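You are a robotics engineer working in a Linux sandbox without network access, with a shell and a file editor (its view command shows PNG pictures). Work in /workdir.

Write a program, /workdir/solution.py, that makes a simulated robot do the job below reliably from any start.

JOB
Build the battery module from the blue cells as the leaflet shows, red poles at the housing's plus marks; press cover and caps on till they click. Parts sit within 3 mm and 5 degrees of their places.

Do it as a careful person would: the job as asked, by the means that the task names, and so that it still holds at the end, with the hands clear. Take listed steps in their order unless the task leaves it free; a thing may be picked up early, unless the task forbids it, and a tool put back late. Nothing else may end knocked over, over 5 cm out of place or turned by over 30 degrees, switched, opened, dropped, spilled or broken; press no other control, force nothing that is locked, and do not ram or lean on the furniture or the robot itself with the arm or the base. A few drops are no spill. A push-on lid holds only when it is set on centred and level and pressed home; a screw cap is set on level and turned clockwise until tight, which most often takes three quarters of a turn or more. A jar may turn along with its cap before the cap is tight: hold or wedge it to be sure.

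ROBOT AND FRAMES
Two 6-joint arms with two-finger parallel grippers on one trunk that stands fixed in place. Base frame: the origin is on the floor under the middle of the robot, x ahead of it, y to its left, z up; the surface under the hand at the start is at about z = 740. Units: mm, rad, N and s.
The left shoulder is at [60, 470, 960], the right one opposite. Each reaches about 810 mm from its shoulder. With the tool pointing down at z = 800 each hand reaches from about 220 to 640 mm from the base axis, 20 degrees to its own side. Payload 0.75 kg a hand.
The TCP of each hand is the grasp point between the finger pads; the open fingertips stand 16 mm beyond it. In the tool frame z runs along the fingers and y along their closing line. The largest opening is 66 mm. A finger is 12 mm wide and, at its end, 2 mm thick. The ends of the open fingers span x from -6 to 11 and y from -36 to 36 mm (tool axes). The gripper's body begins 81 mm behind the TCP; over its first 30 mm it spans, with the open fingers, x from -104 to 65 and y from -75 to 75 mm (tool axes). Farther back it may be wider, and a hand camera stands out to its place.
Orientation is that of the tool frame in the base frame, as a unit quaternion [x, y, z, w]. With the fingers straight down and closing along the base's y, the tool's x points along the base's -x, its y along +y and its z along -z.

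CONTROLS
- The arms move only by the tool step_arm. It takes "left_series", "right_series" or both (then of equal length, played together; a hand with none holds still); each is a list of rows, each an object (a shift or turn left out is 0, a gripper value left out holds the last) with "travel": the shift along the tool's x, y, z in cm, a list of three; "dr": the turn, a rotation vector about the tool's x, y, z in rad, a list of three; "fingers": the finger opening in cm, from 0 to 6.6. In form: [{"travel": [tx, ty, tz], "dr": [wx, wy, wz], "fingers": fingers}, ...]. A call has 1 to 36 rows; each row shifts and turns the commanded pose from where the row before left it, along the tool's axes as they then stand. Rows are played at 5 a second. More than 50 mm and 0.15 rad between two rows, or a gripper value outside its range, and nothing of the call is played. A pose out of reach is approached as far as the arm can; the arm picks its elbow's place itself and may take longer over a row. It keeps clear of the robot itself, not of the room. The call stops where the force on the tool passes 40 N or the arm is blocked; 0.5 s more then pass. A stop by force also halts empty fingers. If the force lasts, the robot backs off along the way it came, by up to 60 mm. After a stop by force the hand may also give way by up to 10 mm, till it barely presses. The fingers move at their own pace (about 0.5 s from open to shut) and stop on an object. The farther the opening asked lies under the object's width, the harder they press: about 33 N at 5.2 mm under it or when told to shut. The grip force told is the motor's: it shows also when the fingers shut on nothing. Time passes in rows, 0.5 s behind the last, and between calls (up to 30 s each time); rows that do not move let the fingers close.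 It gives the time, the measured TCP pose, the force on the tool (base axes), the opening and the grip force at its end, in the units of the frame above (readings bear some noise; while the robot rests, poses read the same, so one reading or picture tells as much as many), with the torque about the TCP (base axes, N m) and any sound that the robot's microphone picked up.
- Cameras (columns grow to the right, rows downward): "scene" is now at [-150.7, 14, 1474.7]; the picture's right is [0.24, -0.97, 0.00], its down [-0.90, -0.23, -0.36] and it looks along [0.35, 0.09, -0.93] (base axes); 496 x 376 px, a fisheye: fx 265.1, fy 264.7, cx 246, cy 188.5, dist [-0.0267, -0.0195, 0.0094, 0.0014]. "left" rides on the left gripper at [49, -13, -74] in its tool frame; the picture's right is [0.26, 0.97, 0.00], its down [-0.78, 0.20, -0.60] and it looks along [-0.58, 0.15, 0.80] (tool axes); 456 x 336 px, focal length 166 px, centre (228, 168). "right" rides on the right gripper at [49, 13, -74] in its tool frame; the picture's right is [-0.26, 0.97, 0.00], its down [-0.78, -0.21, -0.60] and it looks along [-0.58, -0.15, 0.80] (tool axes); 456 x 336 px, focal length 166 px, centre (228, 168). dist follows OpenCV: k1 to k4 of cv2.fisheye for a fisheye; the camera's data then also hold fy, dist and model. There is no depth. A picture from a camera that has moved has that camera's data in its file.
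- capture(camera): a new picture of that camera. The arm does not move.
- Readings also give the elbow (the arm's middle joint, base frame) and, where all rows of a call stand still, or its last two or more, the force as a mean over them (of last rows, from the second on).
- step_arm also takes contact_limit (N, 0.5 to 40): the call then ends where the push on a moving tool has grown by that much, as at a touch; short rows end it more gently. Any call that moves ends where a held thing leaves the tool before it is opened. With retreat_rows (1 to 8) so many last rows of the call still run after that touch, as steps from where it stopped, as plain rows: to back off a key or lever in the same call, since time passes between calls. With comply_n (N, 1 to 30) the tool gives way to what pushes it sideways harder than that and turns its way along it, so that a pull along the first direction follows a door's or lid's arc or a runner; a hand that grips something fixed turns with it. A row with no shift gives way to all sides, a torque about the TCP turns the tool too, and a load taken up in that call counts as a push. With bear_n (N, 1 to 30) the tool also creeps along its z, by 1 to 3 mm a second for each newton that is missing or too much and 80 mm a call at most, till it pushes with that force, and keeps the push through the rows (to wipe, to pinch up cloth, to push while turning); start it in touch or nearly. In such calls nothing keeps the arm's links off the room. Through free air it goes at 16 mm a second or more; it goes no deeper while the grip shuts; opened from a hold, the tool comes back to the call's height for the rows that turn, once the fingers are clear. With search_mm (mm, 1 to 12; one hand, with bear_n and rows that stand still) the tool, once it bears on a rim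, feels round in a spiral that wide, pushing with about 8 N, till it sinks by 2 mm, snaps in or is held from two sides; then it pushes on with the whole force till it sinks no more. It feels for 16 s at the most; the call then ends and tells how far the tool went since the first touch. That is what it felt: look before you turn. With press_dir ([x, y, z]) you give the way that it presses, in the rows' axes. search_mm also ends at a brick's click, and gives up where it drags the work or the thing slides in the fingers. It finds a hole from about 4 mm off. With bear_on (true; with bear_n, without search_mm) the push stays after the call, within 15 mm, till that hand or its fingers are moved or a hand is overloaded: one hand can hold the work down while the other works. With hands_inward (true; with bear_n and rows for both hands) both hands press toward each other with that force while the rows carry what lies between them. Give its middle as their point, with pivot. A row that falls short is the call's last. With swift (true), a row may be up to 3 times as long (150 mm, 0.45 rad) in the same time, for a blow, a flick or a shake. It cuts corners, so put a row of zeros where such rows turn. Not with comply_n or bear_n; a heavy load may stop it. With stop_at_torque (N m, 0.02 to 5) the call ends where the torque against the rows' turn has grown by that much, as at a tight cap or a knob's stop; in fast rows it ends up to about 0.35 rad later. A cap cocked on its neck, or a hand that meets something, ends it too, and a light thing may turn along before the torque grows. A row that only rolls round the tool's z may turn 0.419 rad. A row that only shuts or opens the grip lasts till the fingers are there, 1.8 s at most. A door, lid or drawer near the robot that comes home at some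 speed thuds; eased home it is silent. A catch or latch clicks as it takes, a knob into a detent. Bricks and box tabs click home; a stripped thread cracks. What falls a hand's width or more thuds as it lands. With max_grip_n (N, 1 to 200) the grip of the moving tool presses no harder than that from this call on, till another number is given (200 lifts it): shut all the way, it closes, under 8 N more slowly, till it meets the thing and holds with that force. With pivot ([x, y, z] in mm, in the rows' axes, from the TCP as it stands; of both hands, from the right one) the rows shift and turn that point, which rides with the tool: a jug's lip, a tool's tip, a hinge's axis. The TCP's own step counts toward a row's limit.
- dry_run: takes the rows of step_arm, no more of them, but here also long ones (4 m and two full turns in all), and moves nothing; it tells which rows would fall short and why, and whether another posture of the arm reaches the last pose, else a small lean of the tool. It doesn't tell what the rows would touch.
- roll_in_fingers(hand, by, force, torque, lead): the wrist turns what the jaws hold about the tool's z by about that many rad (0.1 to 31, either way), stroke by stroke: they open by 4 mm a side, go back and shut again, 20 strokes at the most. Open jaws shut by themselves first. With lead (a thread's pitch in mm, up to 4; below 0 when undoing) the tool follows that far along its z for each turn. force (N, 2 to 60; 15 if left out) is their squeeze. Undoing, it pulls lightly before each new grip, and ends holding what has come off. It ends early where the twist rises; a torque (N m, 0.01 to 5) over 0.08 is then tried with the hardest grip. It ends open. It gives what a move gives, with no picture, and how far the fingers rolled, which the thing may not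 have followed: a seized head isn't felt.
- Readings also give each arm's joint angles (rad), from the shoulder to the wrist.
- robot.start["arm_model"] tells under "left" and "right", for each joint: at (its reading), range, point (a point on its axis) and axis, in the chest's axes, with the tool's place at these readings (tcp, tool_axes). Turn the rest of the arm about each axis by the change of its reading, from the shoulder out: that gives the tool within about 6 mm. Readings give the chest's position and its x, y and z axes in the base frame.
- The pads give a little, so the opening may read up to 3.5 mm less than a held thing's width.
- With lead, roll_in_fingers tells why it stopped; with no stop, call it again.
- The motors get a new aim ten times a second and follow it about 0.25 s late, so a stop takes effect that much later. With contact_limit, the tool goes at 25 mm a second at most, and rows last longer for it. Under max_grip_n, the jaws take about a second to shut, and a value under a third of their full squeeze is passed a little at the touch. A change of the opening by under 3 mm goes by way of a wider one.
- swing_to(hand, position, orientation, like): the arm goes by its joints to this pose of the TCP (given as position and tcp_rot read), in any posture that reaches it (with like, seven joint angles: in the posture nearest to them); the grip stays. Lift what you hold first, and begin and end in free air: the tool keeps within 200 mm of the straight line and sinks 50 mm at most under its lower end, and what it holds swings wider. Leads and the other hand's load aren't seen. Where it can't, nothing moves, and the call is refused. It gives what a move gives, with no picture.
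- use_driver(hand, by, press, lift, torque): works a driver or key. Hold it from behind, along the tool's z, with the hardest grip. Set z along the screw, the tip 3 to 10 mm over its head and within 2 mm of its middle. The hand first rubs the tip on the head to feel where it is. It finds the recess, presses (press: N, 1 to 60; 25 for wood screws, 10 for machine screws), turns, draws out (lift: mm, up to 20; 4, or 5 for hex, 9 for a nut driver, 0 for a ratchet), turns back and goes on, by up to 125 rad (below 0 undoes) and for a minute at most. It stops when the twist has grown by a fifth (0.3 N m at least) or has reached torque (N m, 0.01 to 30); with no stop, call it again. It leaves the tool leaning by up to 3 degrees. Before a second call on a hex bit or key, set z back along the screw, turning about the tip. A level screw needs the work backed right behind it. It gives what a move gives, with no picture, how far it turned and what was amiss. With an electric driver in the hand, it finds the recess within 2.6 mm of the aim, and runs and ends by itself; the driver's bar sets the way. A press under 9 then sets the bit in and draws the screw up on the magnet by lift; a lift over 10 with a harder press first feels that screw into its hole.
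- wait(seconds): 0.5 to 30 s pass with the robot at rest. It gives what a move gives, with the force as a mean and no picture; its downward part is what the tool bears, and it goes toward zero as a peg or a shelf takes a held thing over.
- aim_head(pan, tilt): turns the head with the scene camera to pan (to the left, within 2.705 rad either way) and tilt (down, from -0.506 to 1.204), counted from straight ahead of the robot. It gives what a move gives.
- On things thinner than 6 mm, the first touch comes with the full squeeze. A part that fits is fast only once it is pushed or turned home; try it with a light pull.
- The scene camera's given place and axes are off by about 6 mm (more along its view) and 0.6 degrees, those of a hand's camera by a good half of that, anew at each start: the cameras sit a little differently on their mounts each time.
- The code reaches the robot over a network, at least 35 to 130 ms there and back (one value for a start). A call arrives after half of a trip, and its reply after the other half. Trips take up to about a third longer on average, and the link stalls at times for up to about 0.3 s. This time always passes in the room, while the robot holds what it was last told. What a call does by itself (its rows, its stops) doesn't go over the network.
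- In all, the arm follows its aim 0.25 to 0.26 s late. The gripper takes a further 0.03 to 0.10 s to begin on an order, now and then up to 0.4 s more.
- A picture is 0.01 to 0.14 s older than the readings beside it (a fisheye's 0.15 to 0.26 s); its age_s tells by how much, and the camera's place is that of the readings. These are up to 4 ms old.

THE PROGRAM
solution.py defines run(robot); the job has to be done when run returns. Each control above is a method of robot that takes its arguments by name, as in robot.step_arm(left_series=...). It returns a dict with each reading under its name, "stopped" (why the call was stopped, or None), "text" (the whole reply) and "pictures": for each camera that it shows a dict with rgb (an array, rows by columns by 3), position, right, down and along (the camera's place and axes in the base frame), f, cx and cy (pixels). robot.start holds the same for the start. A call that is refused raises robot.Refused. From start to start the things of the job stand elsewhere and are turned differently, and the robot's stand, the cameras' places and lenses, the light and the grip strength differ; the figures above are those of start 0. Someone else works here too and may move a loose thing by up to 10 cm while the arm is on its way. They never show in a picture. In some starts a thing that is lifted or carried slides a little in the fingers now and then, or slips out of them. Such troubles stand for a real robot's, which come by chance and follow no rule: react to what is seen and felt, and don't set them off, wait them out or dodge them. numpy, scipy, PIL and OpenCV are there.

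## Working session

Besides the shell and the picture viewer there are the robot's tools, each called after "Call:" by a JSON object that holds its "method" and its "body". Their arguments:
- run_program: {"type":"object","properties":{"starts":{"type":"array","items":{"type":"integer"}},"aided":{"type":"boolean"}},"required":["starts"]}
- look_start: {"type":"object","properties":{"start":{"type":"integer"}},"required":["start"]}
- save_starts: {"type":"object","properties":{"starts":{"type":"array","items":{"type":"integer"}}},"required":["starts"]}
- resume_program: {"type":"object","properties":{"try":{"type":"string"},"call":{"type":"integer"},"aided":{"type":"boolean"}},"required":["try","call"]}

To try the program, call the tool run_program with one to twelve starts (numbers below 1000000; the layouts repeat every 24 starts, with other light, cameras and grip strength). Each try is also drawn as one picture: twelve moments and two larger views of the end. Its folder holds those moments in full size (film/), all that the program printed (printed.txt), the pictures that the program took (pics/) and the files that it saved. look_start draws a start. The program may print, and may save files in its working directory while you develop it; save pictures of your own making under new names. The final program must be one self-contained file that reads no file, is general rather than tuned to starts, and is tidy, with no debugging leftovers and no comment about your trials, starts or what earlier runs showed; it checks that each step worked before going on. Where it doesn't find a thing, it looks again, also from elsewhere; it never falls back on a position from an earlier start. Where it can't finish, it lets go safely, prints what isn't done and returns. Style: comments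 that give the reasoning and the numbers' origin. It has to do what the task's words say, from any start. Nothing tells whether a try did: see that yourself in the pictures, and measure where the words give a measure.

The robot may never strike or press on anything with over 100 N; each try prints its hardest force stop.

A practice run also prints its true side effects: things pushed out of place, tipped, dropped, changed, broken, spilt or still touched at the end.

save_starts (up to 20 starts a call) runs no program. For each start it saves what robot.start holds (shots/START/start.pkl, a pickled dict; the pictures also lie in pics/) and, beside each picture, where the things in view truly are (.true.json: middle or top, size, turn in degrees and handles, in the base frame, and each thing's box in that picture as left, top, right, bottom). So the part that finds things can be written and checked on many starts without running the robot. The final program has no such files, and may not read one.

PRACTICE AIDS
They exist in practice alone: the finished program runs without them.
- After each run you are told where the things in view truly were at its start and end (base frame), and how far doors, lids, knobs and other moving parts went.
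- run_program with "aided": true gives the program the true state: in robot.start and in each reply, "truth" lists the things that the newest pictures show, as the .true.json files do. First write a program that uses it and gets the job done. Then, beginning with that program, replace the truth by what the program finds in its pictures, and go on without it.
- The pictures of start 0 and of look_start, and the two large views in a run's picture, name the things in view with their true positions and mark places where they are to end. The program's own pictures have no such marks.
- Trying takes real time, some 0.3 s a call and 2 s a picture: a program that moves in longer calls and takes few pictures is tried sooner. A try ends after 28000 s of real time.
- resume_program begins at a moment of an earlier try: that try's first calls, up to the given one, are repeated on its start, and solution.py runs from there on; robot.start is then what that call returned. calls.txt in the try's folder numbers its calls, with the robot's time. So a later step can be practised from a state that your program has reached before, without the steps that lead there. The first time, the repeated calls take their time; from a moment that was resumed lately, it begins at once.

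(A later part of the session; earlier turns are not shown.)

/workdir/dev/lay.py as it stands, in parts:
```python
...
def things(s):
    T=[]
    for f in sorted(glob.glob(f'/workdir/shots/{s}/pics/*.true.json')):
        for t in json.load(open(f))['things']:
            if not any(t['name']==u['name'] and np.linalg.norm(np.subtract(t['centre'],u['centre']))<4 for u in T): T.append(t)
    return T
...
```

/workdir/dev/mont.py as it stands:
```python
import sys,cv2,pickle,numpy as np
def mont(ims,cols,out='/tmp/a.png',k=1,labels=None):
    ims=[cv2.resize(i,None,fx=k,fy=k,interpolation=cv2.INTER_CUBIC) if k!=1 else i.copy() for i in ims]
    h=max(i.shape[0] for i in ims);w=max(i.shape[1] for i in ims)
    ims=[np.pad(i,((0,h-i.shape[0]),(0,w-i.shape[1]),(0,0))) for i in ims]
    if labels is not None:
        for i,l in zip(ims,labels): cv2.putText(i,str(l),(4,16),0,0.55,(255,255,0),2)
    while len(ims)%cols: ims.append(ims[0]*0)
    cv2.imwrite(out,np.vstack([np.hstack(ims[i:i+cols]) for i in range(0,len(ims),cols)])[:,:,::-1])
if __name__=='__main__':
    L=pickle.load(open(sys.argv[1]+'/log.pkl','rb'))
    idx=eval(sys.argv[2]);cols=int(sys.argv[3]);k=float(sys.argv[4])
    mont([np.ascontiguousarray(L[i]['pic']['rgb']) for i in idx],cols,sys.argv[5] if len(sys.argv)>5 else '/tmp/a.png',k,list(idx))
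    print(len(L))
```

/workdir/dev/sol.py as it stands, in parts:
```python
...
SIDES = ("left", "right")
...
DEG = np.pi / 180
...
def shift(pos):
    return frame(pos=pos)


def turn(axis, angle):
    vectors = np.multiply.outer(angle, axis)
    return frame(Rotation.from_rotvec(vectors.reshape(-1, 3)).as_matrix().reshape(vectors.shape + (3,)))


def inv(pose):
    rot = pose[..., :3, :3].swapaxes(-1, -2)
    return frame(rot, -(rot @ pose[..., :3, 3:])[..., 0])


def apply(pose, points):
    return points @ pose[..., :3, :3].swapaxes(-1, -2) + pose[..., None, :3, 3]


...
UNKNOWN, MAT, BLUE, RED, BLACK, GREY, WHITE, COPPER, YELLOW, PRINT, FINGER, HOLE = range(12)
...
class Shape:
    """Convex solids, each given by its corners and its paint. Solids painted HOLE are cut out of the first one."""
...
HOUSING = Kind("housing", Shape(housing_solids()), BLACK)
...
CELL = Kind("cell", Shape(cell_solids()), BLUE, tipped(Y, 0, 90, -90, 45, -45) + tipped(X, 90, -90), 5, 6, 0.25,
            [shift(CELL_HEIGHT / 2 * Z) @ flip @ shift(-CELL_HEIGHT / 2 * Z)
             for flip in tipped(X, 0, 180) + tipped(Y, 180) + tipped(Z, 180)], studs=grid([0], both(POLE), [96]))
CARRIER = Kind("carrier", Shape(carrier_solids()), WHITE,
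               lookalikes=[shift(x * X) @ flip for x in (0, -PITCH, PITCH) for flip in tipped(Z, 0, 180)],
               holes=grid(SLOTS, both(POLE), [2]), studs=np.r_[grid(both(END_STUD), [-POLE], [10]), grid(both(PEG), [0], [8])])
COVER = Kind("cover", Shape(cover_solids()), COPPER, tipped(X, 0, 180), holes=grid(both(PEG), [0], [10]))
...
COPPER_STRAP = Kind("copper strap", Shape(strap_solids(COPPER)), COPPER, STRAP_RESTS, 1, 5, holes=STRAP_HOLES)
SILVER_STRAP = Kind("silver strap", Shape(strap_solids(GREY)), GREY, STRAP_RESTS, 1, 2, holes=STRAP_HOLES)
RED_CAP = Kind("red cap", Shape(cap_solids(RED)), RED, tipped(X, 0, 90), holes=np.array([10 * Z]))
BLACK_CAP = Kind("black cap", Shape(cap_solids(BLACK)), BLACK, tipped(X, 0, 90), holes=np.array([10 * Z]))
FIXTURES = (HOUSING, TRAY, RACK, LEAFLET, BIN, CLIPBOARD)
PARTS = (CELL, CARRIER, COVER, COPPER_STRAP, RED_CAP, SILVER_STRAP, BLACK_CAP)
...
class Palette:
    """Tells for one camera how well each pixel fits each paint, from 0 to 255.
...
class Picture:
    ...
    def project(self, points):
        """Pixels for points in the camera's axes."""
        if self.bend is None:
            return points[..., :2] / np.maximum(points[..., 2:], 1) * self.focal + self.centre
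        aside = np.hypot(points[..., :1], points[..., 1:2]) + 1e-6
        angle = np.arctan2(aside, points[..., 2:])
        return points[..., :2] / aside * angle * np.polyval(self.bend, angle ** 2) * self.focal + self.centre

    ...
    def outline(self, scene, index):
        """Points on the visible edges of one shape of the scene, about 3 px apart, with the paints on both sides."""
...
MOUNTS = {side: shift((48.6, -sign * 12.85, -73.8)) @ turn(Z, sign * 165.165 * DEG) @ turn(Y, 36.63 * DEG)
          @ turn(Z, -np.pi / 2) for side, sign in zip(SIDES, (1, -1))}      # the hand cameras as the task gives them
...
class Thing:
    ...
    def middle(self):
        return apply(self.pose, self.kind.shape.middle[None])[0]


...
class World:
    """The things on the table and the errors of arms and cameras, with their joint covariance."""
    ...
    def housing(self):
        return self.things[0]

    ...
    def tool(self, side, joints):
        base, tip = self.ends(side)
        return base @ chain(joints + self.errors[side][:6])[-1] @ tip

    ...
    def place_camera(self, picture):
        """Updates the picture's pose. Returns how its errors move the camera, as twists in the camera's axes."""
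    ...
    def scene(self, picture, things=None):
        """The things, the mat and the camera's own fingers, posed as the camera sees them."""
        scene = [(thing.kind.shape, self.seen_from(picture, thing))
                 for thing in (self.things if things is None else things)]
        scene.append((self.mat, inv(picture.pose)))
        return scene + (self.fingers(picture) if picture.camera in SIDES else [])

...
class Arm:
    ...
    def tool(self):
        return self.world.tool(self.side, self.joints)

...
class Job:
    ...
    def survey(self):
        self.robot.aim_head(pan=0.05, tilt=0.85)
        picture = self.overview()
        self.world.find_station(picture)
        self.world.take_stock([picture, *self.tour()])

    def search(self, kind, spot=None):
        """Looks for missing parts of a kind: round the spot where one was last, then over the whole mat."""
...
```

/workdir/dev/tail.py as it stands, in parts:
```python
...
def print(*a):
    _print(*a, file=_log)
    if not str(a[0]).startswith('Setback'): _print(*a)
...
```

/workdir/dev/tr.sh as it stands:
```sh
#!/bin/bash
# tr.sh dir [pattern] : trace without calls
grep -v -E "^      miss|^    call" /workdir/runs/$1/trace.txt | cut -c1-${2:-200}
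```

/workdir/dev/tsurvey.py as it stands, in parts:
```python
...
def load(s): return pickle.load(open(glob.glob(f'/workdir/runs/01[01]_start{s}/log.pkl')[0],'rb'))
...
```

```bash
cd /workdir && cat > /tmp/q.py <<'E'
import pickle,glob,sys
sys.path.insert(0,'dev')
last=None
for f in sorted(glob.glob('runs/014_start99/snap*.pkl'))[57:]:
    s=pickle.load(open(f,'rb'))
    c=[(t['centre'],t['tilt']) for t in s['truth'] if t['name']=='busbar carrier']
    if c and c!=last: print(f[-7:-4],c,s['things'][s['part']][0],s['things'][s['part']][3]);last=c
E
python3 /tmp/q.py | head -40; dev/tr.sh 014_start99 170 | sed -n '/look#58/,$p' | head -90
```

```text
058 [([486.0, 151.0, 849.0], 0)] carrier None
069 [([486.0, 149.0, 849.0], 0)] copper strap left
070 [([487.0, 150.0, 849.0], 0)] copper strap None
085 [([487.0, 149.0, 849.0], 0)] copper strap left
086 [([487.0, 150.0, 849.0], 0)] copper strap None
095 [([487.0, 151.0, 849.0], 0)] copper strap left
096 [([486.0, 151.0, 849.0], 0)] copper strap None
107 [([485.0, 151.0, 850.0], 0)] silver strap left
108 [([486.0, 151.0, 849.0], 0)] silver strap None
117 [([486.0, 150.0, 849.0], 0)] silver strap left
123 [([488.0, 148.0, 849.0], 0)] cover left
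    look#58 carrier held=False ok=True pres 0.46 agree 0.92 d [-0.2 -0.2  0. ] [ 0.7 -0.   0.1] true [ -1.   1. 103.] yaw 0 tilt 0 err [ 0.5 -0.5 -0.2]
   misfit 0.21 [-0.3  0.4 -0.2]
 LEG copper strap [331.  38. 745.] up1.00 left cost 1.0 stop None rough False w12.8 lean 12
    look#59 copper strap held=False ok=True pres 0.84 agree 0.69 d [-0.8 -0.7  0.1] [-0.3  0.3 -0.2] true [ 114. -157.   -1.] yaw -57 tilt 0 err [ 1.  -0.4  0.3]
    look#60 copper strap held=True ok=True pres 0.86 agree 0.83 d [ 1.6 -0.1  0.4] [0.8 0.4 0.2] true [ 115. -157.   45.] yaw -57 tilt 0 err [-0.   0.8 -0.5]
    look#61 copper strap held=True ok=True pres 0.74 agree 0.69 d [-0.1  0.  -0.4] [ 0.3 -1.5 -0.3] true [-61.  17. 129.] yaw 1 tilt 1 err [ 0.4  0.6 -0.8]
    look#62 copper strap held=True ok=True pres 0.77 agree 0.70 d [ 0.4  0.1 -0.5] [0.3 0.3 0.1] true [-61.  16. 114.] yaw 2 tilt 1 err [ 0.5 -0.2 -1.2]
   down [ 0.9 -0.4 -1. ]
    look#63 copper strap held=True ok=True pres 0.76 agree 0.50 d [-0.2  0.2 -0.4] [-0.2  0.  -0.2] true [-60.  17. 104.] yaw 1 tilt 2 err [ 0.4  0.3 -1.3]
   held misfit 0.37
    look#64 copper strap held=False ok=True pres 0.74 agree 0.84 d [-0.1 -0.   0.6] [ 0.3 -0.  -0.4] true [-60.  17. 104.] yaw 1 tilt 0 err [ 0.5  0.4 -0.7]
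   misfit 0.26 [-0.8 -0.8 -0.5]
 LEG copper strap [ 342. -142.  745.] up1.00 left cost 1.8 stop None rough False w12.8 lean 30
    look#65 copper strap held=False ok=True pres 0.93 agree 0.77 d [-0.   0.6  0.4] [ 0.  -0.6  0.3] true [ 294. -146.   -1.] yaw 28 tilt 0 err [ 0.  -0.7  0.3]
    look#66 copper strap held=True ok=True pres 0.84 agree 0.75 d [-0.2 -0.1  1. ] [ 0.  -0.2  0.8] true [ 293. -145.   44.] yaw 28 tilt 0 err [-0.2 -1.   0.5]
    look#67 copper strap held=True ok=True pres 0.70 agree 0.75 d [ 0.2 -0.2  0. ] [-0.2  0.1  0.4] true [ -3.  17. 128.] yaw -1 tilt 1 err [0.3 0.3 0.5]
    look#68 copper strap held=True ok=True pres 0.79 agree 0.61 d [0.7 0.1 0.5] [ 0.3  0.3 -0.3] true [ -1.  15. 114.] yaw -2 tilt 1 err [-0.3  0.5  0.3]
   down [ 0.7 -0.4  0.4]
    look#69 copper strap held=True ok=True pres 0.60 agree 0.46 d [0.5 0.5 0.4] [ 0.8 -1.2 -0.4] true [  1.  16. 104.] yaw -2 tilt 1 err [-1.1  0.1  0.9]
   held misfit 0.42
    look#70 copper strap held=False ok=True pres 0.67 agree 0.87 d [-0.2 -0.3 -0.5] [-0.4  0.  -0.8] true [  0.  17. 104.] yaw -1 tilt 0 err [ 0.1 -0.6  0.3]
   misfit 0.27 [-0.3 -0.6  0.5]
 LEG copper strap [620. 154. 745.] up1.00 left cost 2.0 stop None rough False w12.8 lean 30
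    look#71 copper strap held=False ok=True pres 0.96 agree 0.56 d [-0.3 -0.3  0.2] [0.  0.1 0.2] true [ -2. 131.  -1.] yaw 2 tilt 0 err [-0.3  0.3  0.4]
    look#72 copper strap held=True ok=True pres 0.95 agree 0.88 d [-0.3  0.1 -0.5] [0.5 0.8 0.1] true [ -2. 130.  44.] yaw 2 tilt 1 err [-0.3  0.3 -0.2]
    look#73 copper strap held=True ok=True pres 0.86 agree 0.83 d [-0.2 -0.1  0.1] [ 0.4  1.3 -0.1] true [ 60.  16. 129.] yaw 0 tilt 1 err [-0.  -0.8 -1. ]
    look#74 copper strap held=True ok=True pres 0.78 agree 0.72 d [-0.1  0.1  0.1] [-0.2  0.2  0.3] true [ 60.  17. 115.] yaw 0 tilt 2 err [-0.3 -0.4 -0.3]
   down [-0.6  0.4  0.2]
    look#75 copper strap held=True ok=True pres 0.75 agree 0.55 d [ 0.1 -0.2  0.7] [0.1 0.5 0.2] true [ 59.  16. 105.] yaw 0 tilt 2 err [-0.4 -0.2 -0.6]
   held misfit 0.28
    look#76 copper strap held=False ok=True pres 0.72 agree 0.90 d [-0.8 -0.3 -0.3] [ 0.3  0.4 -0.4] true [ 60.  16. 104.] yaw 0 tilt 0 err [-0.6  0.1  0.1]
   misfit 0.21 [-0.3  0.2  0.3]
 LEG copper strap [ 469. -299.  745.] up1.00 right cost 4.7 stop [342.   9.] rough False w8.6 lean 0
    look#77 copper strap held=False ok=True pres 0.88 agree 0.90 d [-0.7 -0.3  0.4] [-0.2 -0.2  0.1] true [450. -20.  -1.] yaw 46 tilt 0 err [ 0.2 -0.7  0.3]
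    look#78 copper strap held=True ok=True pres 0.82 agree 0.93 d [0.2 1.4 0.3] [-1.7 -0.1 -0. ] true [450. -18.  45.] yaw 46 tilt 0 err [-1.3 -0.6 -0.6]
    look#79 copper strap held=True ok=True pres 0.72 agree 0.84 d [ 0.   0.4 -0.4] [ 0.9 -0.1 -0. ] true [ 145. -149.   43.] yaw 62 tilt 2 err [-1.4  0.7 -0.7]
    look#80 copper strap held=False ok=True pres 0.88 agree 0.70 d [0.5 0.5 0.7] [-0.7 -0.5 -0.6] true [ 144. -146.   -1.] yaw 62 tilt 0 err [-0.9 -0.2 -0.6]
 LEG copper strap [342.   9. 744.] up1.00 left cost 1.2 stop None rough False w8.6 lean 11
    look#81 copper strap held=False ok=True pres 0.93 agree 0.98 d [ 0.2 -0.4  0.4] [0.6 0.2 0.7] true [ 144. -146.   -1.] yaw 62 tilt 0 err [-0.4 -0.2 -0.2]
    look#82 copper strap held=True ok=True pres 0.89 agree 0.89 d [ 0. -1.  0.] [ 0.1 -0.  -0.7] true [ 145. -145.   49.] yaw 63 tilt 0 err [ 0.5 -0.4 -1.6]
    look#83 copper strap held=True ok=True pres 0.72 agree 0.68 d [-0.1  0.3 -0.3] [ 0.7 -0.1  0.6] true [-30. -15. 130.] yaw -1 tilt 0 err [-0.6 -0.2 -1.8]
    look#84 copper strap held=True ok=True pres 0.68 agree 0.78 d [-0.1  0.4 -0.4] [ 1.7 -0.3  0.3] true [-30. -15. 116.] yaw -1 tilt 1 err [ 0.  -0.4 -1.6]
   down [ 0.7 -0.9 -0.9]
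    look#85 copper strap held=True ok=True pres 0.67 agree 0.71 d [-0.  -0.2 -0. ] [ 2.  -0.3 -0.6] true [-29. -14. 104.] yaw -2 tilt 2 err [-0.7 -1.1 -1.6]
   held misfit 0.52
    look#86 copper strap held=False ok=True pres 0.68 agree 0.89 d [-0.8  0.1  0. ] [-0.4  0.5  0.4] true [-30. -15. 104.] yaw -1 tilt 0 err [-0.5  0.1 -1.6]
   misfit 0.47 [-0.3  0.5 -1.4]
 LEG copper strap [ 547. -114.  745.] up1.00 right cost 4.8 stop [367.  21.] rough False w8.6 lean 12
    look#87 copper strap held=False ok=True pres 0.91 agree 0.90 d [ 0.  -0.3  0.6] [-0.2  0.1 -0.3] true [266.  59.  -1.] yaw 9 tilt 0 err [ 0.1 -0.4  0.5]
    look#88 copper strap held=True ok=True pres 0.88 agree 0.80 d [ 0.3  3.6 -0.3] [-0.7  0.  -0.2] true [269.  59.  44.] yaw 9 tilt 1 err [-0.6  1.1 -0.9]
    look#89 copper strap held=True ok=True pres 0.62 agree 0.67 d [-0.2 -0.3  0.2] [-2.4  0.1  0.3] true [ 130. -123.   45.] yaw 54 tilt 2 err [-1.2  0.5 -0.5]
    look#90 copper strap held=False ok=True pres 0.67 agree 0.74 d [-1.1 -0.9 -0.1] [-0.2  0.4 -0.1] true [ 132. -121.   -1.] yaw 54 tilt 0 err [-0.1 -0.5  0.3]
 LEG copper strap [367.  20. 745.] up1.00 left cost 0.8 stop None rough False w12.8 lean 12
    look#91 copper strap held=False ok=True pres 0.95 agree 0.93 d [-0.3  0.2  0.3] [0.5 1.2 0.3] true [ 132. -121.   -1.] yaw 54 tilt 0 err [-0.4 -0.5  0.7]
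    look#92 copper strap held=True ok=True pres 0.81 agree 0.77 d [ 1.3  0.1 -0.6] [ 0.8 -0.3 -0.3] true [ 134. -119.   46.] yaw 54 tilt 1 err [-0.4 -0.5 -0. ]
    look#93 copper strap held=True ok=True pres 0.81 agree 0.81 d [ 0.4 -0.1 -0.6] [ 1.1 -0.3 -0.1] true [ 27. -14. 127.] yaw 1 tilt 2 err [-0.1 -0.7 -0.4]
    look#94 copper strap held=True ok=True pres 0.76 agree 0.81 d [-0.1 -0.1  0.2] [ 0.8 -0.5  0.2] true [ 30. -16. 116.] yaw 1 tilt 2 err [-0.2 -0.3 -0.1]
   down [-0.5 -0.1  0.7]
    look#95 copper strap held=True ok=True pres 0.59 agree 0.81 d [-0.3  0.1  0.4] [ 0.2  0.9 -0.1] true [ 29. -15. 104.] yaw 1 tilt 2 err [ 0.3 -0.9  1. ]
   held misfit 0.47
    look#96 copper strap held=False ok=True pres 0.62 agree 0.98 d [ 0.2  0.1 -0.5] [ 0.2  1.3 -0.1] true [ 29. -16. 104.] yaw 1 tilt 0 err [0.5 0.1 0.6]
   misfit 0.43 [-0.5 -0.2  0.8]
 LEG silver strap [362. -77. 745.] up1.00 left cost 1.2 stop None rough False w12.8 lean 22
    look#97 silver strap held=False ok=True pres 0.97 agree 0.95 d [-0.6 -0.3 -0.1] [-0.2 -0.5  0. ] true [ 229. -127.   -1.] yaw 40 tilt 0 err [0.1 0.6 0. ]
    look#98 silver strap held=True ok=True pres 0.94 agree 0.87 d [-0.8 -0.1 -0.1] [-0.2  0.5  0.3] true [ 229. -127.   43.] yaw 40 tilt 0 err [-0.1  0.4 -1.3]
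    look#99 silver strap held=True ok=True pres 0.35 agree 0.86 d [0.1 0.1 0.3] [0.3 0.3 0.2] true [-92. -17. 128.] yaw -2 tilt 1 err [ 0.8 -0.3  0. ]
    look#100 silver strap held=True ok=False pres 0.50 agree 0.13 d [12.1 -8.  -5. ] [ 9.2 -0.3  4.8] true [-91. -14. 122.] yaw -2 tilt 0 err [-10.8   8.8  -5.6]
Setback: the silver strap doesn't sit in the hand as it should
    look#101 silver strap held=True ok=True pres 0.92 agree 0.81 d [-12.9   9.1   1.7] [-3.4  0.4 -5.5] true [ 112. -169.   50.] yaw -82 tilt 9 err [-1.7  2.1 -2.4]
    look#102 silver strap held=False ok=True pres 0.96 agree 0.91 d [3.1 2.7 1.4] [-3.1 -0.5 -0.6] true [ 105. -184.   -1.] yaw -77 tilt 0 err [ 1.  -0.2  0.3]
 LEG silver strap [304.  46. 745.] up1.00 left cost 1.5 stop None rough False w12.8 lean 12
    look#103 silver strap held=False ok=True pres 0.97 agree 0.88 d [-0.6 -0.  -0.5] [ 0.6 -0.1 -0. ] true [ 105. -184.   -1.] yaw -77 tilt 0 err [ 0.7  0.4 -0.2]
    look#104 silver strap held=True ok=True pres 0.90 agree 0.85 d [-0.2 -0.   0.1] [-0.4  0.8 -1.4] true [ 104. -184.   46.] yaw -78 tilt 3 err [ 0.1  0.2 -1.5]
    look#105 silver strap held=True ok=True pres 0.46 agree 0.79 d [0.1 0.1 0. ] [-0.9 -0.1  0.3] true [-91. -13. 129.] yaw -1 tilt 1 err [ 1.1  0.2 -0.4]
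    look#106 silver strap held=True ok=True pres 0.42 agree 0.82 d [-0.1  0.2  0. ] [-0.6 -0.   0.5] true [-91. -15. 122.] yaw -2 tilt 2 err [ 1.1 -0.2 -0.1]
   down [-0.7 -0.  -0.1]
    look#107 silver strap held=True ok=True pres 0.10 agree 0.88 d [ 0.1 -0.3 -0.2] [ 0.1 -0.1  0.2] true [-91. -16. 104.] yaw -2 tilt 2 err [ 1.4  0.  -0.7]
   held misfit 0.19
    look#108 silver strap held=False ok=True pres 0.10 agree 0.79 d [-0.4 -0.3 -0.6] [-0.4 -1.2  1.4] true [-90. -15. 104.] yaw 1 tilt 1 err [ 0.9 -0.7 -1.3]
   misfit 0.45 [-0.6 -0.2 -1.1]
 LEG silver strap [587.  80. 745.] up1.00 left cost 12.7 stop [616. 586.] rough True w14 lean 31
    look#109 silver strap held=False ok=True pres 0.82 agree 0.69 d [-0.3  0.3 -0.6] [-0.7 -0.3  0.3] true [71. 98. -1.] yaw -22 tilt 0 err [ 0.6  0.8 -0.1]
    look#110 silver strap held=True ok=True pres 0.87 agree 0.84 d [-0.9  0.6  2.7] [-3.2  3.3 -1.1] true [ 74. 101.  52.] yaw -52 tilt 16 err [ 1.1  0.2 -2.3]
    look#111 silver strap held=True ok=True pres 0.91 agree 0.63 d [0.1 0.3 0.4] [-1.5  1.3 -0.5] true [-434.  126.   39.] yaw 7 tilt 2 err [0.1 2.4 0.6]
    look#112 silver strap held=False ok=True pres 0.96 agree 0.95 d [-0.8 -0.6 -0.5] [-1.5  0.1  1.5] true [-432.  126.   -1.] yaw 8 tilt 0 err [-1.1  0.9  0.6]
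 LEG silver strap [616. 585. 745.] up1.00 left cost 1.3 stop None rough False w12.8 lean 12
    look#113 silver strap held=False ok=True pres 0.97 agree 0.98 d [-0.  -0.5  0.1] [0.1 0.  0.3] true [-432.  126.   -1.] yaw 8 tilt 0 err [-1.   0.4  0.7]
    look#114 silver strap held=True ok=True pres 0.84 agree 0.69 d [-1.2 -0.2 -0. ] [-0.4  0.9 -0.6] true [-433.  128.   49.] yaw 8 tilt 0 err [-1.6  0.4 -0.6]
    look#115 silver strap held=True ok=True pres 0.44 agree 0.76 d [-0.2  0.1 -0. ] [-0.  -0.7  0.1] true [ 91. -12. 129.] yaw 0 tilt 2 err [ 2.   0.1 -0.9]
    look#116 silver strap held=True ok=True pres 0.30 agree 0.64 d [1.1 0.5 1.2] [-0.2 -0.9  0.6] true [ 88. -14. 123.] yaw 1 tilt 1 err [ 0.4 -0.3 -0. ]
```

```bash
cd /workdir && n=$(grep -n "look#77" runs/014_start97/trace.txt | head -1 | cut -d: -f1); sed -n "$n,+50p" runs/014_start97/trace.txt | cut -c1-330 | sed 's/way \[.*at /at /; s/aim.*//' 
```

```text
    look#77 copper strap held=False ok=True pres 0.66 agree 0.91 d [ 0.1  0.  -0. ] [0.4 2.1 0.1] true [-30. -16. 104.] yaw -2 tilt 0 err [0.4 0.4 0.2]
   misfit 0.36 [0.3 0.  0.4]
 LEG copper strap [618.  18. 745.] up1.00 left cost 159.7 stop [331. 235.] rough True w14 lean 30
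Setback: the copper strap can't be reached
    call#402 t750 l n22  gap65.5 F[ 2 -1  3]  
      miss [-1.3 -1.  -3.4] q [-2.1  8.5 -6.6 -3.6  5.9  2.9] at [-0.925, 0.805, 0.934, 0.387, 1.117, -1.054] 
    call#404 t756 l n28  gap65.5 F[-8  4  1]  
      miss [-0.  -0.  -2.8] q [-0.3  1.7  5.7  0.  -6.3  6.9] at [-0.571, 0.798, 0.84, -0.333, 1.023, -2.574] 
    call#406 t761 l n19  gap65.5 F[ 14 -10  -1]  
    call#407 t765 l n19  gap65.5 F[13 -8 -2]  
      miss [-0.9 -0.5  2.5] q [-1.1 -7.7  7.1 -3.4 -5.5 -4.7] at [-0.513, 0.606, 1.288, -0.421, 0.803, 0.724] 
SEARCHED copper strap [618.3  18.  745. ] -> [([619.0, 18.0, 745.0], np.float64(1.0))]  true [ 34. 120.  -1.] yaw -24 tilt 0 err [-0.8  0.1  0.2]
 LEG copper strap [619.  18. 745.] up1.00 left cost 123.4 stop [315. 499.] rough True w14 lean 44
    call#409 t773 l n11  gap21.0 F[-5  3  4]  
      miss [-1.8 -0.6 -1.8] q [-1.4  0.5  4.1 -4.4  1.  13. ] at [-0.555, 1.121, 0.75, -0.703, 0.696, 0.468] 
    look#78 copper strap held=False ok=True pres 0.90 agree 0.74 d [-0.3 -0.8 -0.2] [ 0.8 -0.1 -0.4] true [ 34. 120.  -1.] yaw -24 tilt 0 err [-0.1  0.7 -0. ]
    call#411 t774 l n2  gap21.0 F[-18  10   4]  
      miss [-1.5  0.  -0.1] q [-0.9 -7.4 15.6 -6.3 -6.4  6.6] at [-0.553, 1.133, 0.716, -0.686, 0.724, 0.44] 
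    call#412 t776 l n7  gap20.8 F[-7  3  6]  
      miss [ 1.2 -0.9  4.7] q [-0.5 -4.6 -5.5  5.9  3.6 -6.5] at [-0.553, 1.229, 0.661, -0.714, 0.686, 0.48] 
    call#413 t777 l n3  gap20.2 F[12 -8  4]  
      miss [ 2.2 -2.   4.5] q [  0.5  -4.6   3.5 -22.1 -14.4  17.5] at [-0.552, 1.229, 0.67, -0.742, 0.668, 0.504] 
    call#414 t778 l n3  gap20.2 F[13 -6  4]  
      miss [ 2.3 -1.5  3.7] q [ -0.5  -4.6   3.5 -11.1 -15.4   7.5] at [-0.553, 1.229, 0.67, -0.731, 0.667, 0.494] 
    call#415 t779 l n3  gap20.5 F[ 8 -5  3]  
      miss [ 1.8 -1.   4.3] q [ -0.5  -8.6   8.5  -8.1 -14.4   0.5] at [-0.553, 1.225, 0.675, -0.728, 0.668, 0.487] 
    call#416 t781 l n2  gap10.5 F[10 -6  3]  
    call#417 t783 l n7  gap9.0 F[11 -6 -6]  
      miss [-0.5  3.5 -7.2] q [  2.6  20.1 -29.5  32.2  33.4 -27.8] at [-0.55, 1.152, 0.675, -0.653, 0.757, 0.403] 
    look#79 copper strap held=True ok=True pres 0.76 agree 0.72 d [ 2.7 -0.3 -0.2] [ 1.2 -4.1 -1.1] true [ 31. 119.  36.] yaw -43 tilt 15 err [ 0.5  1.  -0.1]
    call#419 t789 l n29  gap9.0 F[3 0 4]  
      miss [-3.2  0.8  1.6] q [ -2.2  -3.3  -0.7  18.5  12.9 -14.1] at [0.473, 0.372, 2.183, -0.48, 1.182, 2.655] 
    look#80 copper strap held=True ok=True pres 0.67 agree 0.74 d [-0.   0.8  0.3] [ 1.2  0.1 -0.4] true [-450. -184.   46.] yaw 69 tilt 0 err [-1.1 -0.8  1.1]
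    call#421 t792 l n6  gap9.0 F[-5 -2  4]  
      miss [1.7 1.1 1.1] q [ -2.7   2.2 -11.9   8.5  11.4 -12.2] at [0.478, 0.49, 2.166, -0.522, 1.101, 2.714] 
    call#422 t794 l n7  gap9.0 F[1 1 7]  
      miss [-1.   0.   1.6] q [ -0.4  -5.6   2.1   5.1   4.5 -10.9] at [0.48, 0.522, 2.175, -0.534, 1.063, 2.733] 
    call#423 t795 l n2  gap18.0 F[2 0 4]  
    call#424 t797 l n7  gap18.0 F[ 5  1 -5]  
      miss [0.9 0.8 2. ] q [-1.1 -8.  -1.4  3.7  1.6 -2.5] at [0.482, 0.379, 2.183, -0.506, 1.178, 2.679] 
    look#81 copper strap held=False ok=True pres 0.90 agree 0.76 d [-0.1  1.2  0.1] [0.8 0.1 0.9] true [-448. -183.   -1.] yaw 70 tilt 0 err [-1.9  0.5  1.8]
 LEG copper strap [314. 500. 746.] up1.00 left cost 0.7 stop None rough False w12.8 lean 13
    call#426 t802 l n22  gap22.0 F[ 6  2 -5]  
      miss [0.1 0.9 1.1] q [ 1.5 -5.6  2.3  4.2 -1.4 -2.4] at [0.077, 0.209, 2.335, 0.066, 0.794, 0.33] 
    look#82 copper strap held=False ok=True pres 0.79 agree 0.72 d [-0.3 -0.9 -0.3] [ 0.6 -0.   0.6] true [-448. -183.   -1.] yaw 70 tilt 0 err [-1.1 -0.2  1.4]
    call#428 t804 l n7  gap22.2 F[-4  1 26]  
      miss [-3.2  0.8  3.7] q [ -0.3 -12.1   3.2   4.2  22.2   0.2] at [0.066, 0.351, 2.347, 0.099, 0.656, 0.269] 
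    call#429 t806 l n3  gap22.2 F[-12   0  35]  
      miss [-3.1  0.8  3.6] q [  1.7 -10.1   0.2  -0.8  26.2   7.2] at [0.068, 0.353, 2.344, 0.094, 0.66, 0.276] 
    call#430 t807 l n3  gap22.0 F[-2 -1  2] stopped in row 3 (left hand): the force on the tool passed its limit at 40 N (the readings are from after the stop); the commanded pose is now the measured one ['stops so far:1, the hardest at 40 N', 'stopped in row 3 (left hand):the force on the tool passed its limit at 40 N (the read
      miss [-2.8  0.7  3.9] q [  1.7 -10.1  -1.8  -1.8  29.2   7.2] at [0.068, 0.353, 2.342, 0.093, 0.663, 0.276] 
```

```bash
cd /workdir && cat > /tmp/q.py <<'E'
import re,glob
for run in sorted(glob.glob('runs/014_*')):
    L=open(run+'/trace.txt').read().split('\n');out=[]
    for i,l in enumerate(L):
        if l.startswith(' LEG') and 'strap' in l:
            for j in range(i+1,min(i+14,len(L))):
                if 'look#' in L[j]:
                    err=re.search(r'err \[(.*)\]',L[j]);k=j+1
                    while k<len(L)-1 and ('n2 ' in L[k] or 'n3 ' in L[k] or 'miss' in L[k]): k+=1
                    m=re.search(r' (\w) n\d+ .*F\[(.*?)\]',L[k]);m2=re.search(r'miss \[(.*?)\]',L[k+1])
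                    if m and m2: out.append(f"{m[1]} z{m2[1].split()[2]} F{m[2].split()[2]} e{err[1].split()[2] if err else ''}")
                    break
    print(run[-3:],' | '.join(out[:14]))
E
python3 /tmp/q.py
```

```text
100 l z1. F4 e0.4 | r z0.5 F4 e0.6 | r z0.1 F3 e0.2 | r z0.3 F3 e-0.3 | r z-0. F4 e0.3 | l z-1.2 F3 e0.3 | l z0.2 F5 e0.3 | r z32.3 F8 e4.2
101 
102 
103 
t96 l z5.4 F4 e0.5 | l z4. F4 e0.5 | l z-0.2 F3 e0.4 | r z-0.7 F4 e0.6 | r z1. F4 e0.5 | l z-0.8 F7 e0.5 | l z-1.2 F4 e0.2
t97 l z3.8 F7 e0.3 | r z-0.2 F4 e0.4 | r z-1.4 F4 e0.4 | l z4.9 F6 e0.2 | l z3.8 F11 e0.5 | l z4.7 F6 e-0. | l z4.7 F6 e-0. | l z3.7 F26 e1.4 | l z3.5 F20 e2. | l z3.6 F33 e2.3 | l z3.2 F26 e2.7 | l z3.8 F32 e2.4 | l z3.9 F32 e2. | l z3.9 F32 e1.8
t98 r z-0.3 F6 e-0.3 | r z0. F3 e-0.2 | r z1.4 F5 e0.4 | r z-0.3 F5 e-0. | r z-0.1 F5 e0.1 | r z-0.3 F4 e-0. | r z0.9 F3 e0.1 | l z-1. F4 e-0.6 | l z0.7 F4 e1.1 | l z1.1 F3 e-0.2 | l z0.7 F2 e0.8 | r z0. F4 e0.
t99 l z0.7 F4 e0.3 | l z-0.1 F4 e0.3 | l z3. F3 e0.4 | r z-2.1 F4 e0.3 | l z-0.8 F3 e-0.2 | r z-2.6 F4 e0.5 | l z-0.4 F4 e0.7 | l z-1.7 F4 e0. | l z1. F3 e-0.2 | l z2.2 F1 e-0.1 | l z1.6 F3 e0.7
```

View /workdir/runs/014_start97/look082.jpg

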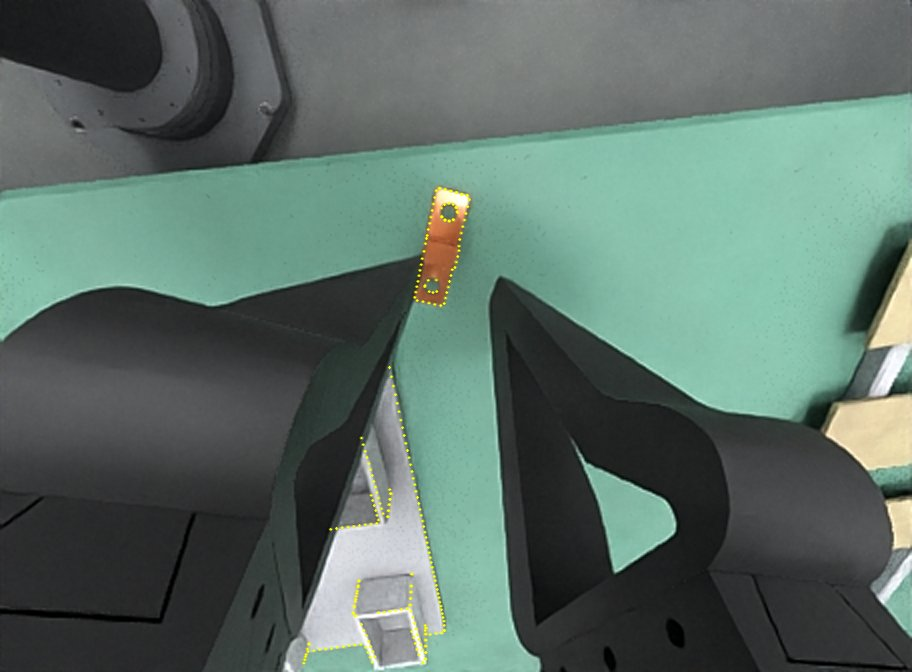

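```bash
cd /workdir && cat > dev/snap.py <<'E'
import pickle,glob
from sol import *
np.set_printoptions(precision=1,suppress=True,linewidth=190)
KIND={k.name:k for k in FIXTURES+PARTS}
NAME = {'blue cell': CELL, 'module housing': HOUSING, 'busbar carrier': CARRIER, 'copper strap': COPPER_STRAP, 'silver strap': SILVER_STRAP, 'busbar cover': COVER, 'red pole cap': RED_CAP, 'black pole cap': BLACK_CAP}
def world_of(s):
    w=World();w.things=[Thing(KIND[n],p,sl,h,b) for n,p,sl,h,b in s['things']];w.errors={k:v.copy() for k,v in s['errors'].items()};w.mounts=dict(s['mounts']);w.seen_at=dict(s['seen_at']);w.covariance=s['cov'].copy();w.mat=Shape([(s['mat'],MAT)]);return w
def load(f):
    s=pickle.load(open(f,'rb'));w=world_of(s);d=dict(s['data']);d['rgb']=cv2.imdecode(d['rgb'],1)
    pal=Palette();pal.mat,pal.level=s['palette'];p=Picture(s['side'],d,pal,s['reply']);w.place_camera(p)
    return s,w,p,w.things[s['part']]
def error(s,w,p,part):
    c=[t for t in s['truth'] if NAME.get(t['name']) is part.kind]
    if not c: return np.full(3,np.nan),np.full(3,np.nan)
    pose=w.tool(p.camera,p.joints)@part.pose if part.hand else part.pose
    m=apply(inv(w.housing.pose)@pose,part.kind.shape.middle[None])[0]
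    H=shift((*s['H']['centre'][:2],746))@turn(Z,s['H']['yaw']*DEG)
    q=apply(inv(H),np.array([t['centre'] for t in c],float));i=np.linalg.norm(q-m,axis=1).argmin()
    return q[i],m-q[i]
def overlay(w,p,k=2,fingers=True):
    im=cv2.resize(p.rgb,None,fx=k,fy=k,interpolation=cv2.INTER_CUBIC);sc=w.scene(p)
    for i in list(range(len(w.things)))+([len(sc)-2,len(sc)-1] if fingers else []):
        for u in p.project(apply(sc[i][1],p.outline(sc,i)[0])): cv2.circle(im,tuple(np.round(((u+.5)*k-.5)*4).astype(int)),3,(255,255,0) if i<len(w.things) else (255,0,0),-1,cv2.LINE_AA,2)
    return im
E
cat src/*.py > dev/sol.py; cd dev; cat > /tmp/q.py <<'E'
import sys;sys.path.insert(0,'/workdir/dev')
from snap import *
from mont import mont
for r in sorted(glob.glob('/workdir/runs/014_*')):
    s=pickle.load(open(r+'/survey.pkl','rb'))
    print(r[-3:],[ (s['mounts'][k][:3,3]-MOUNTS[k][:3,3]).round(1) for k in SIDES])
ims=[]
for f in ['97/snap082','97/snap080','96/snap001','98/snap014']:
    s,w,p,part=load(f'/workdir/runs/014_start{f}.pkl');print(s['side']);ims.append(overlay(w,p))
cv2.imwrite('/tmp/a.png',np.vstack([np.hstack(ims[:2]),np.hstack(ims[2:])])[...,::-1])
E
OMP_NUM_THREADS=1 python3 /tmp/q.py
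```

```text
100 [array([-2.5,  0. ,  4.9]), array([ 0.7,  0.5, -5.5])]
101 [array([-1.1, -1.6, -1.5]), array([-8.5, -1.3,  6.8])]
102 [array([-4.6,  3.1,  9.1]), array([-2.1, -2.9, 10.8])]
103 [array([0.4, 1.2, 2.8]), array([-3.8,  1.5,  3.5])]
t96 [array([-0.8, -1.5,  3.1]), array([-1.1,  0.1,  0.5])]
t97 [array([-3.6,  2.7,  8.8]), array([ 2.9,  4.9, -3.3])]
t98 [array([ 1.4, -1.5, -1.1]), array([ 1. , -2.4, -1.4])]
t99 [array([ 3.1,  0.1, -5.2]), array([ 4.9,  0.2, -5. ])]
left
left
left
left
```

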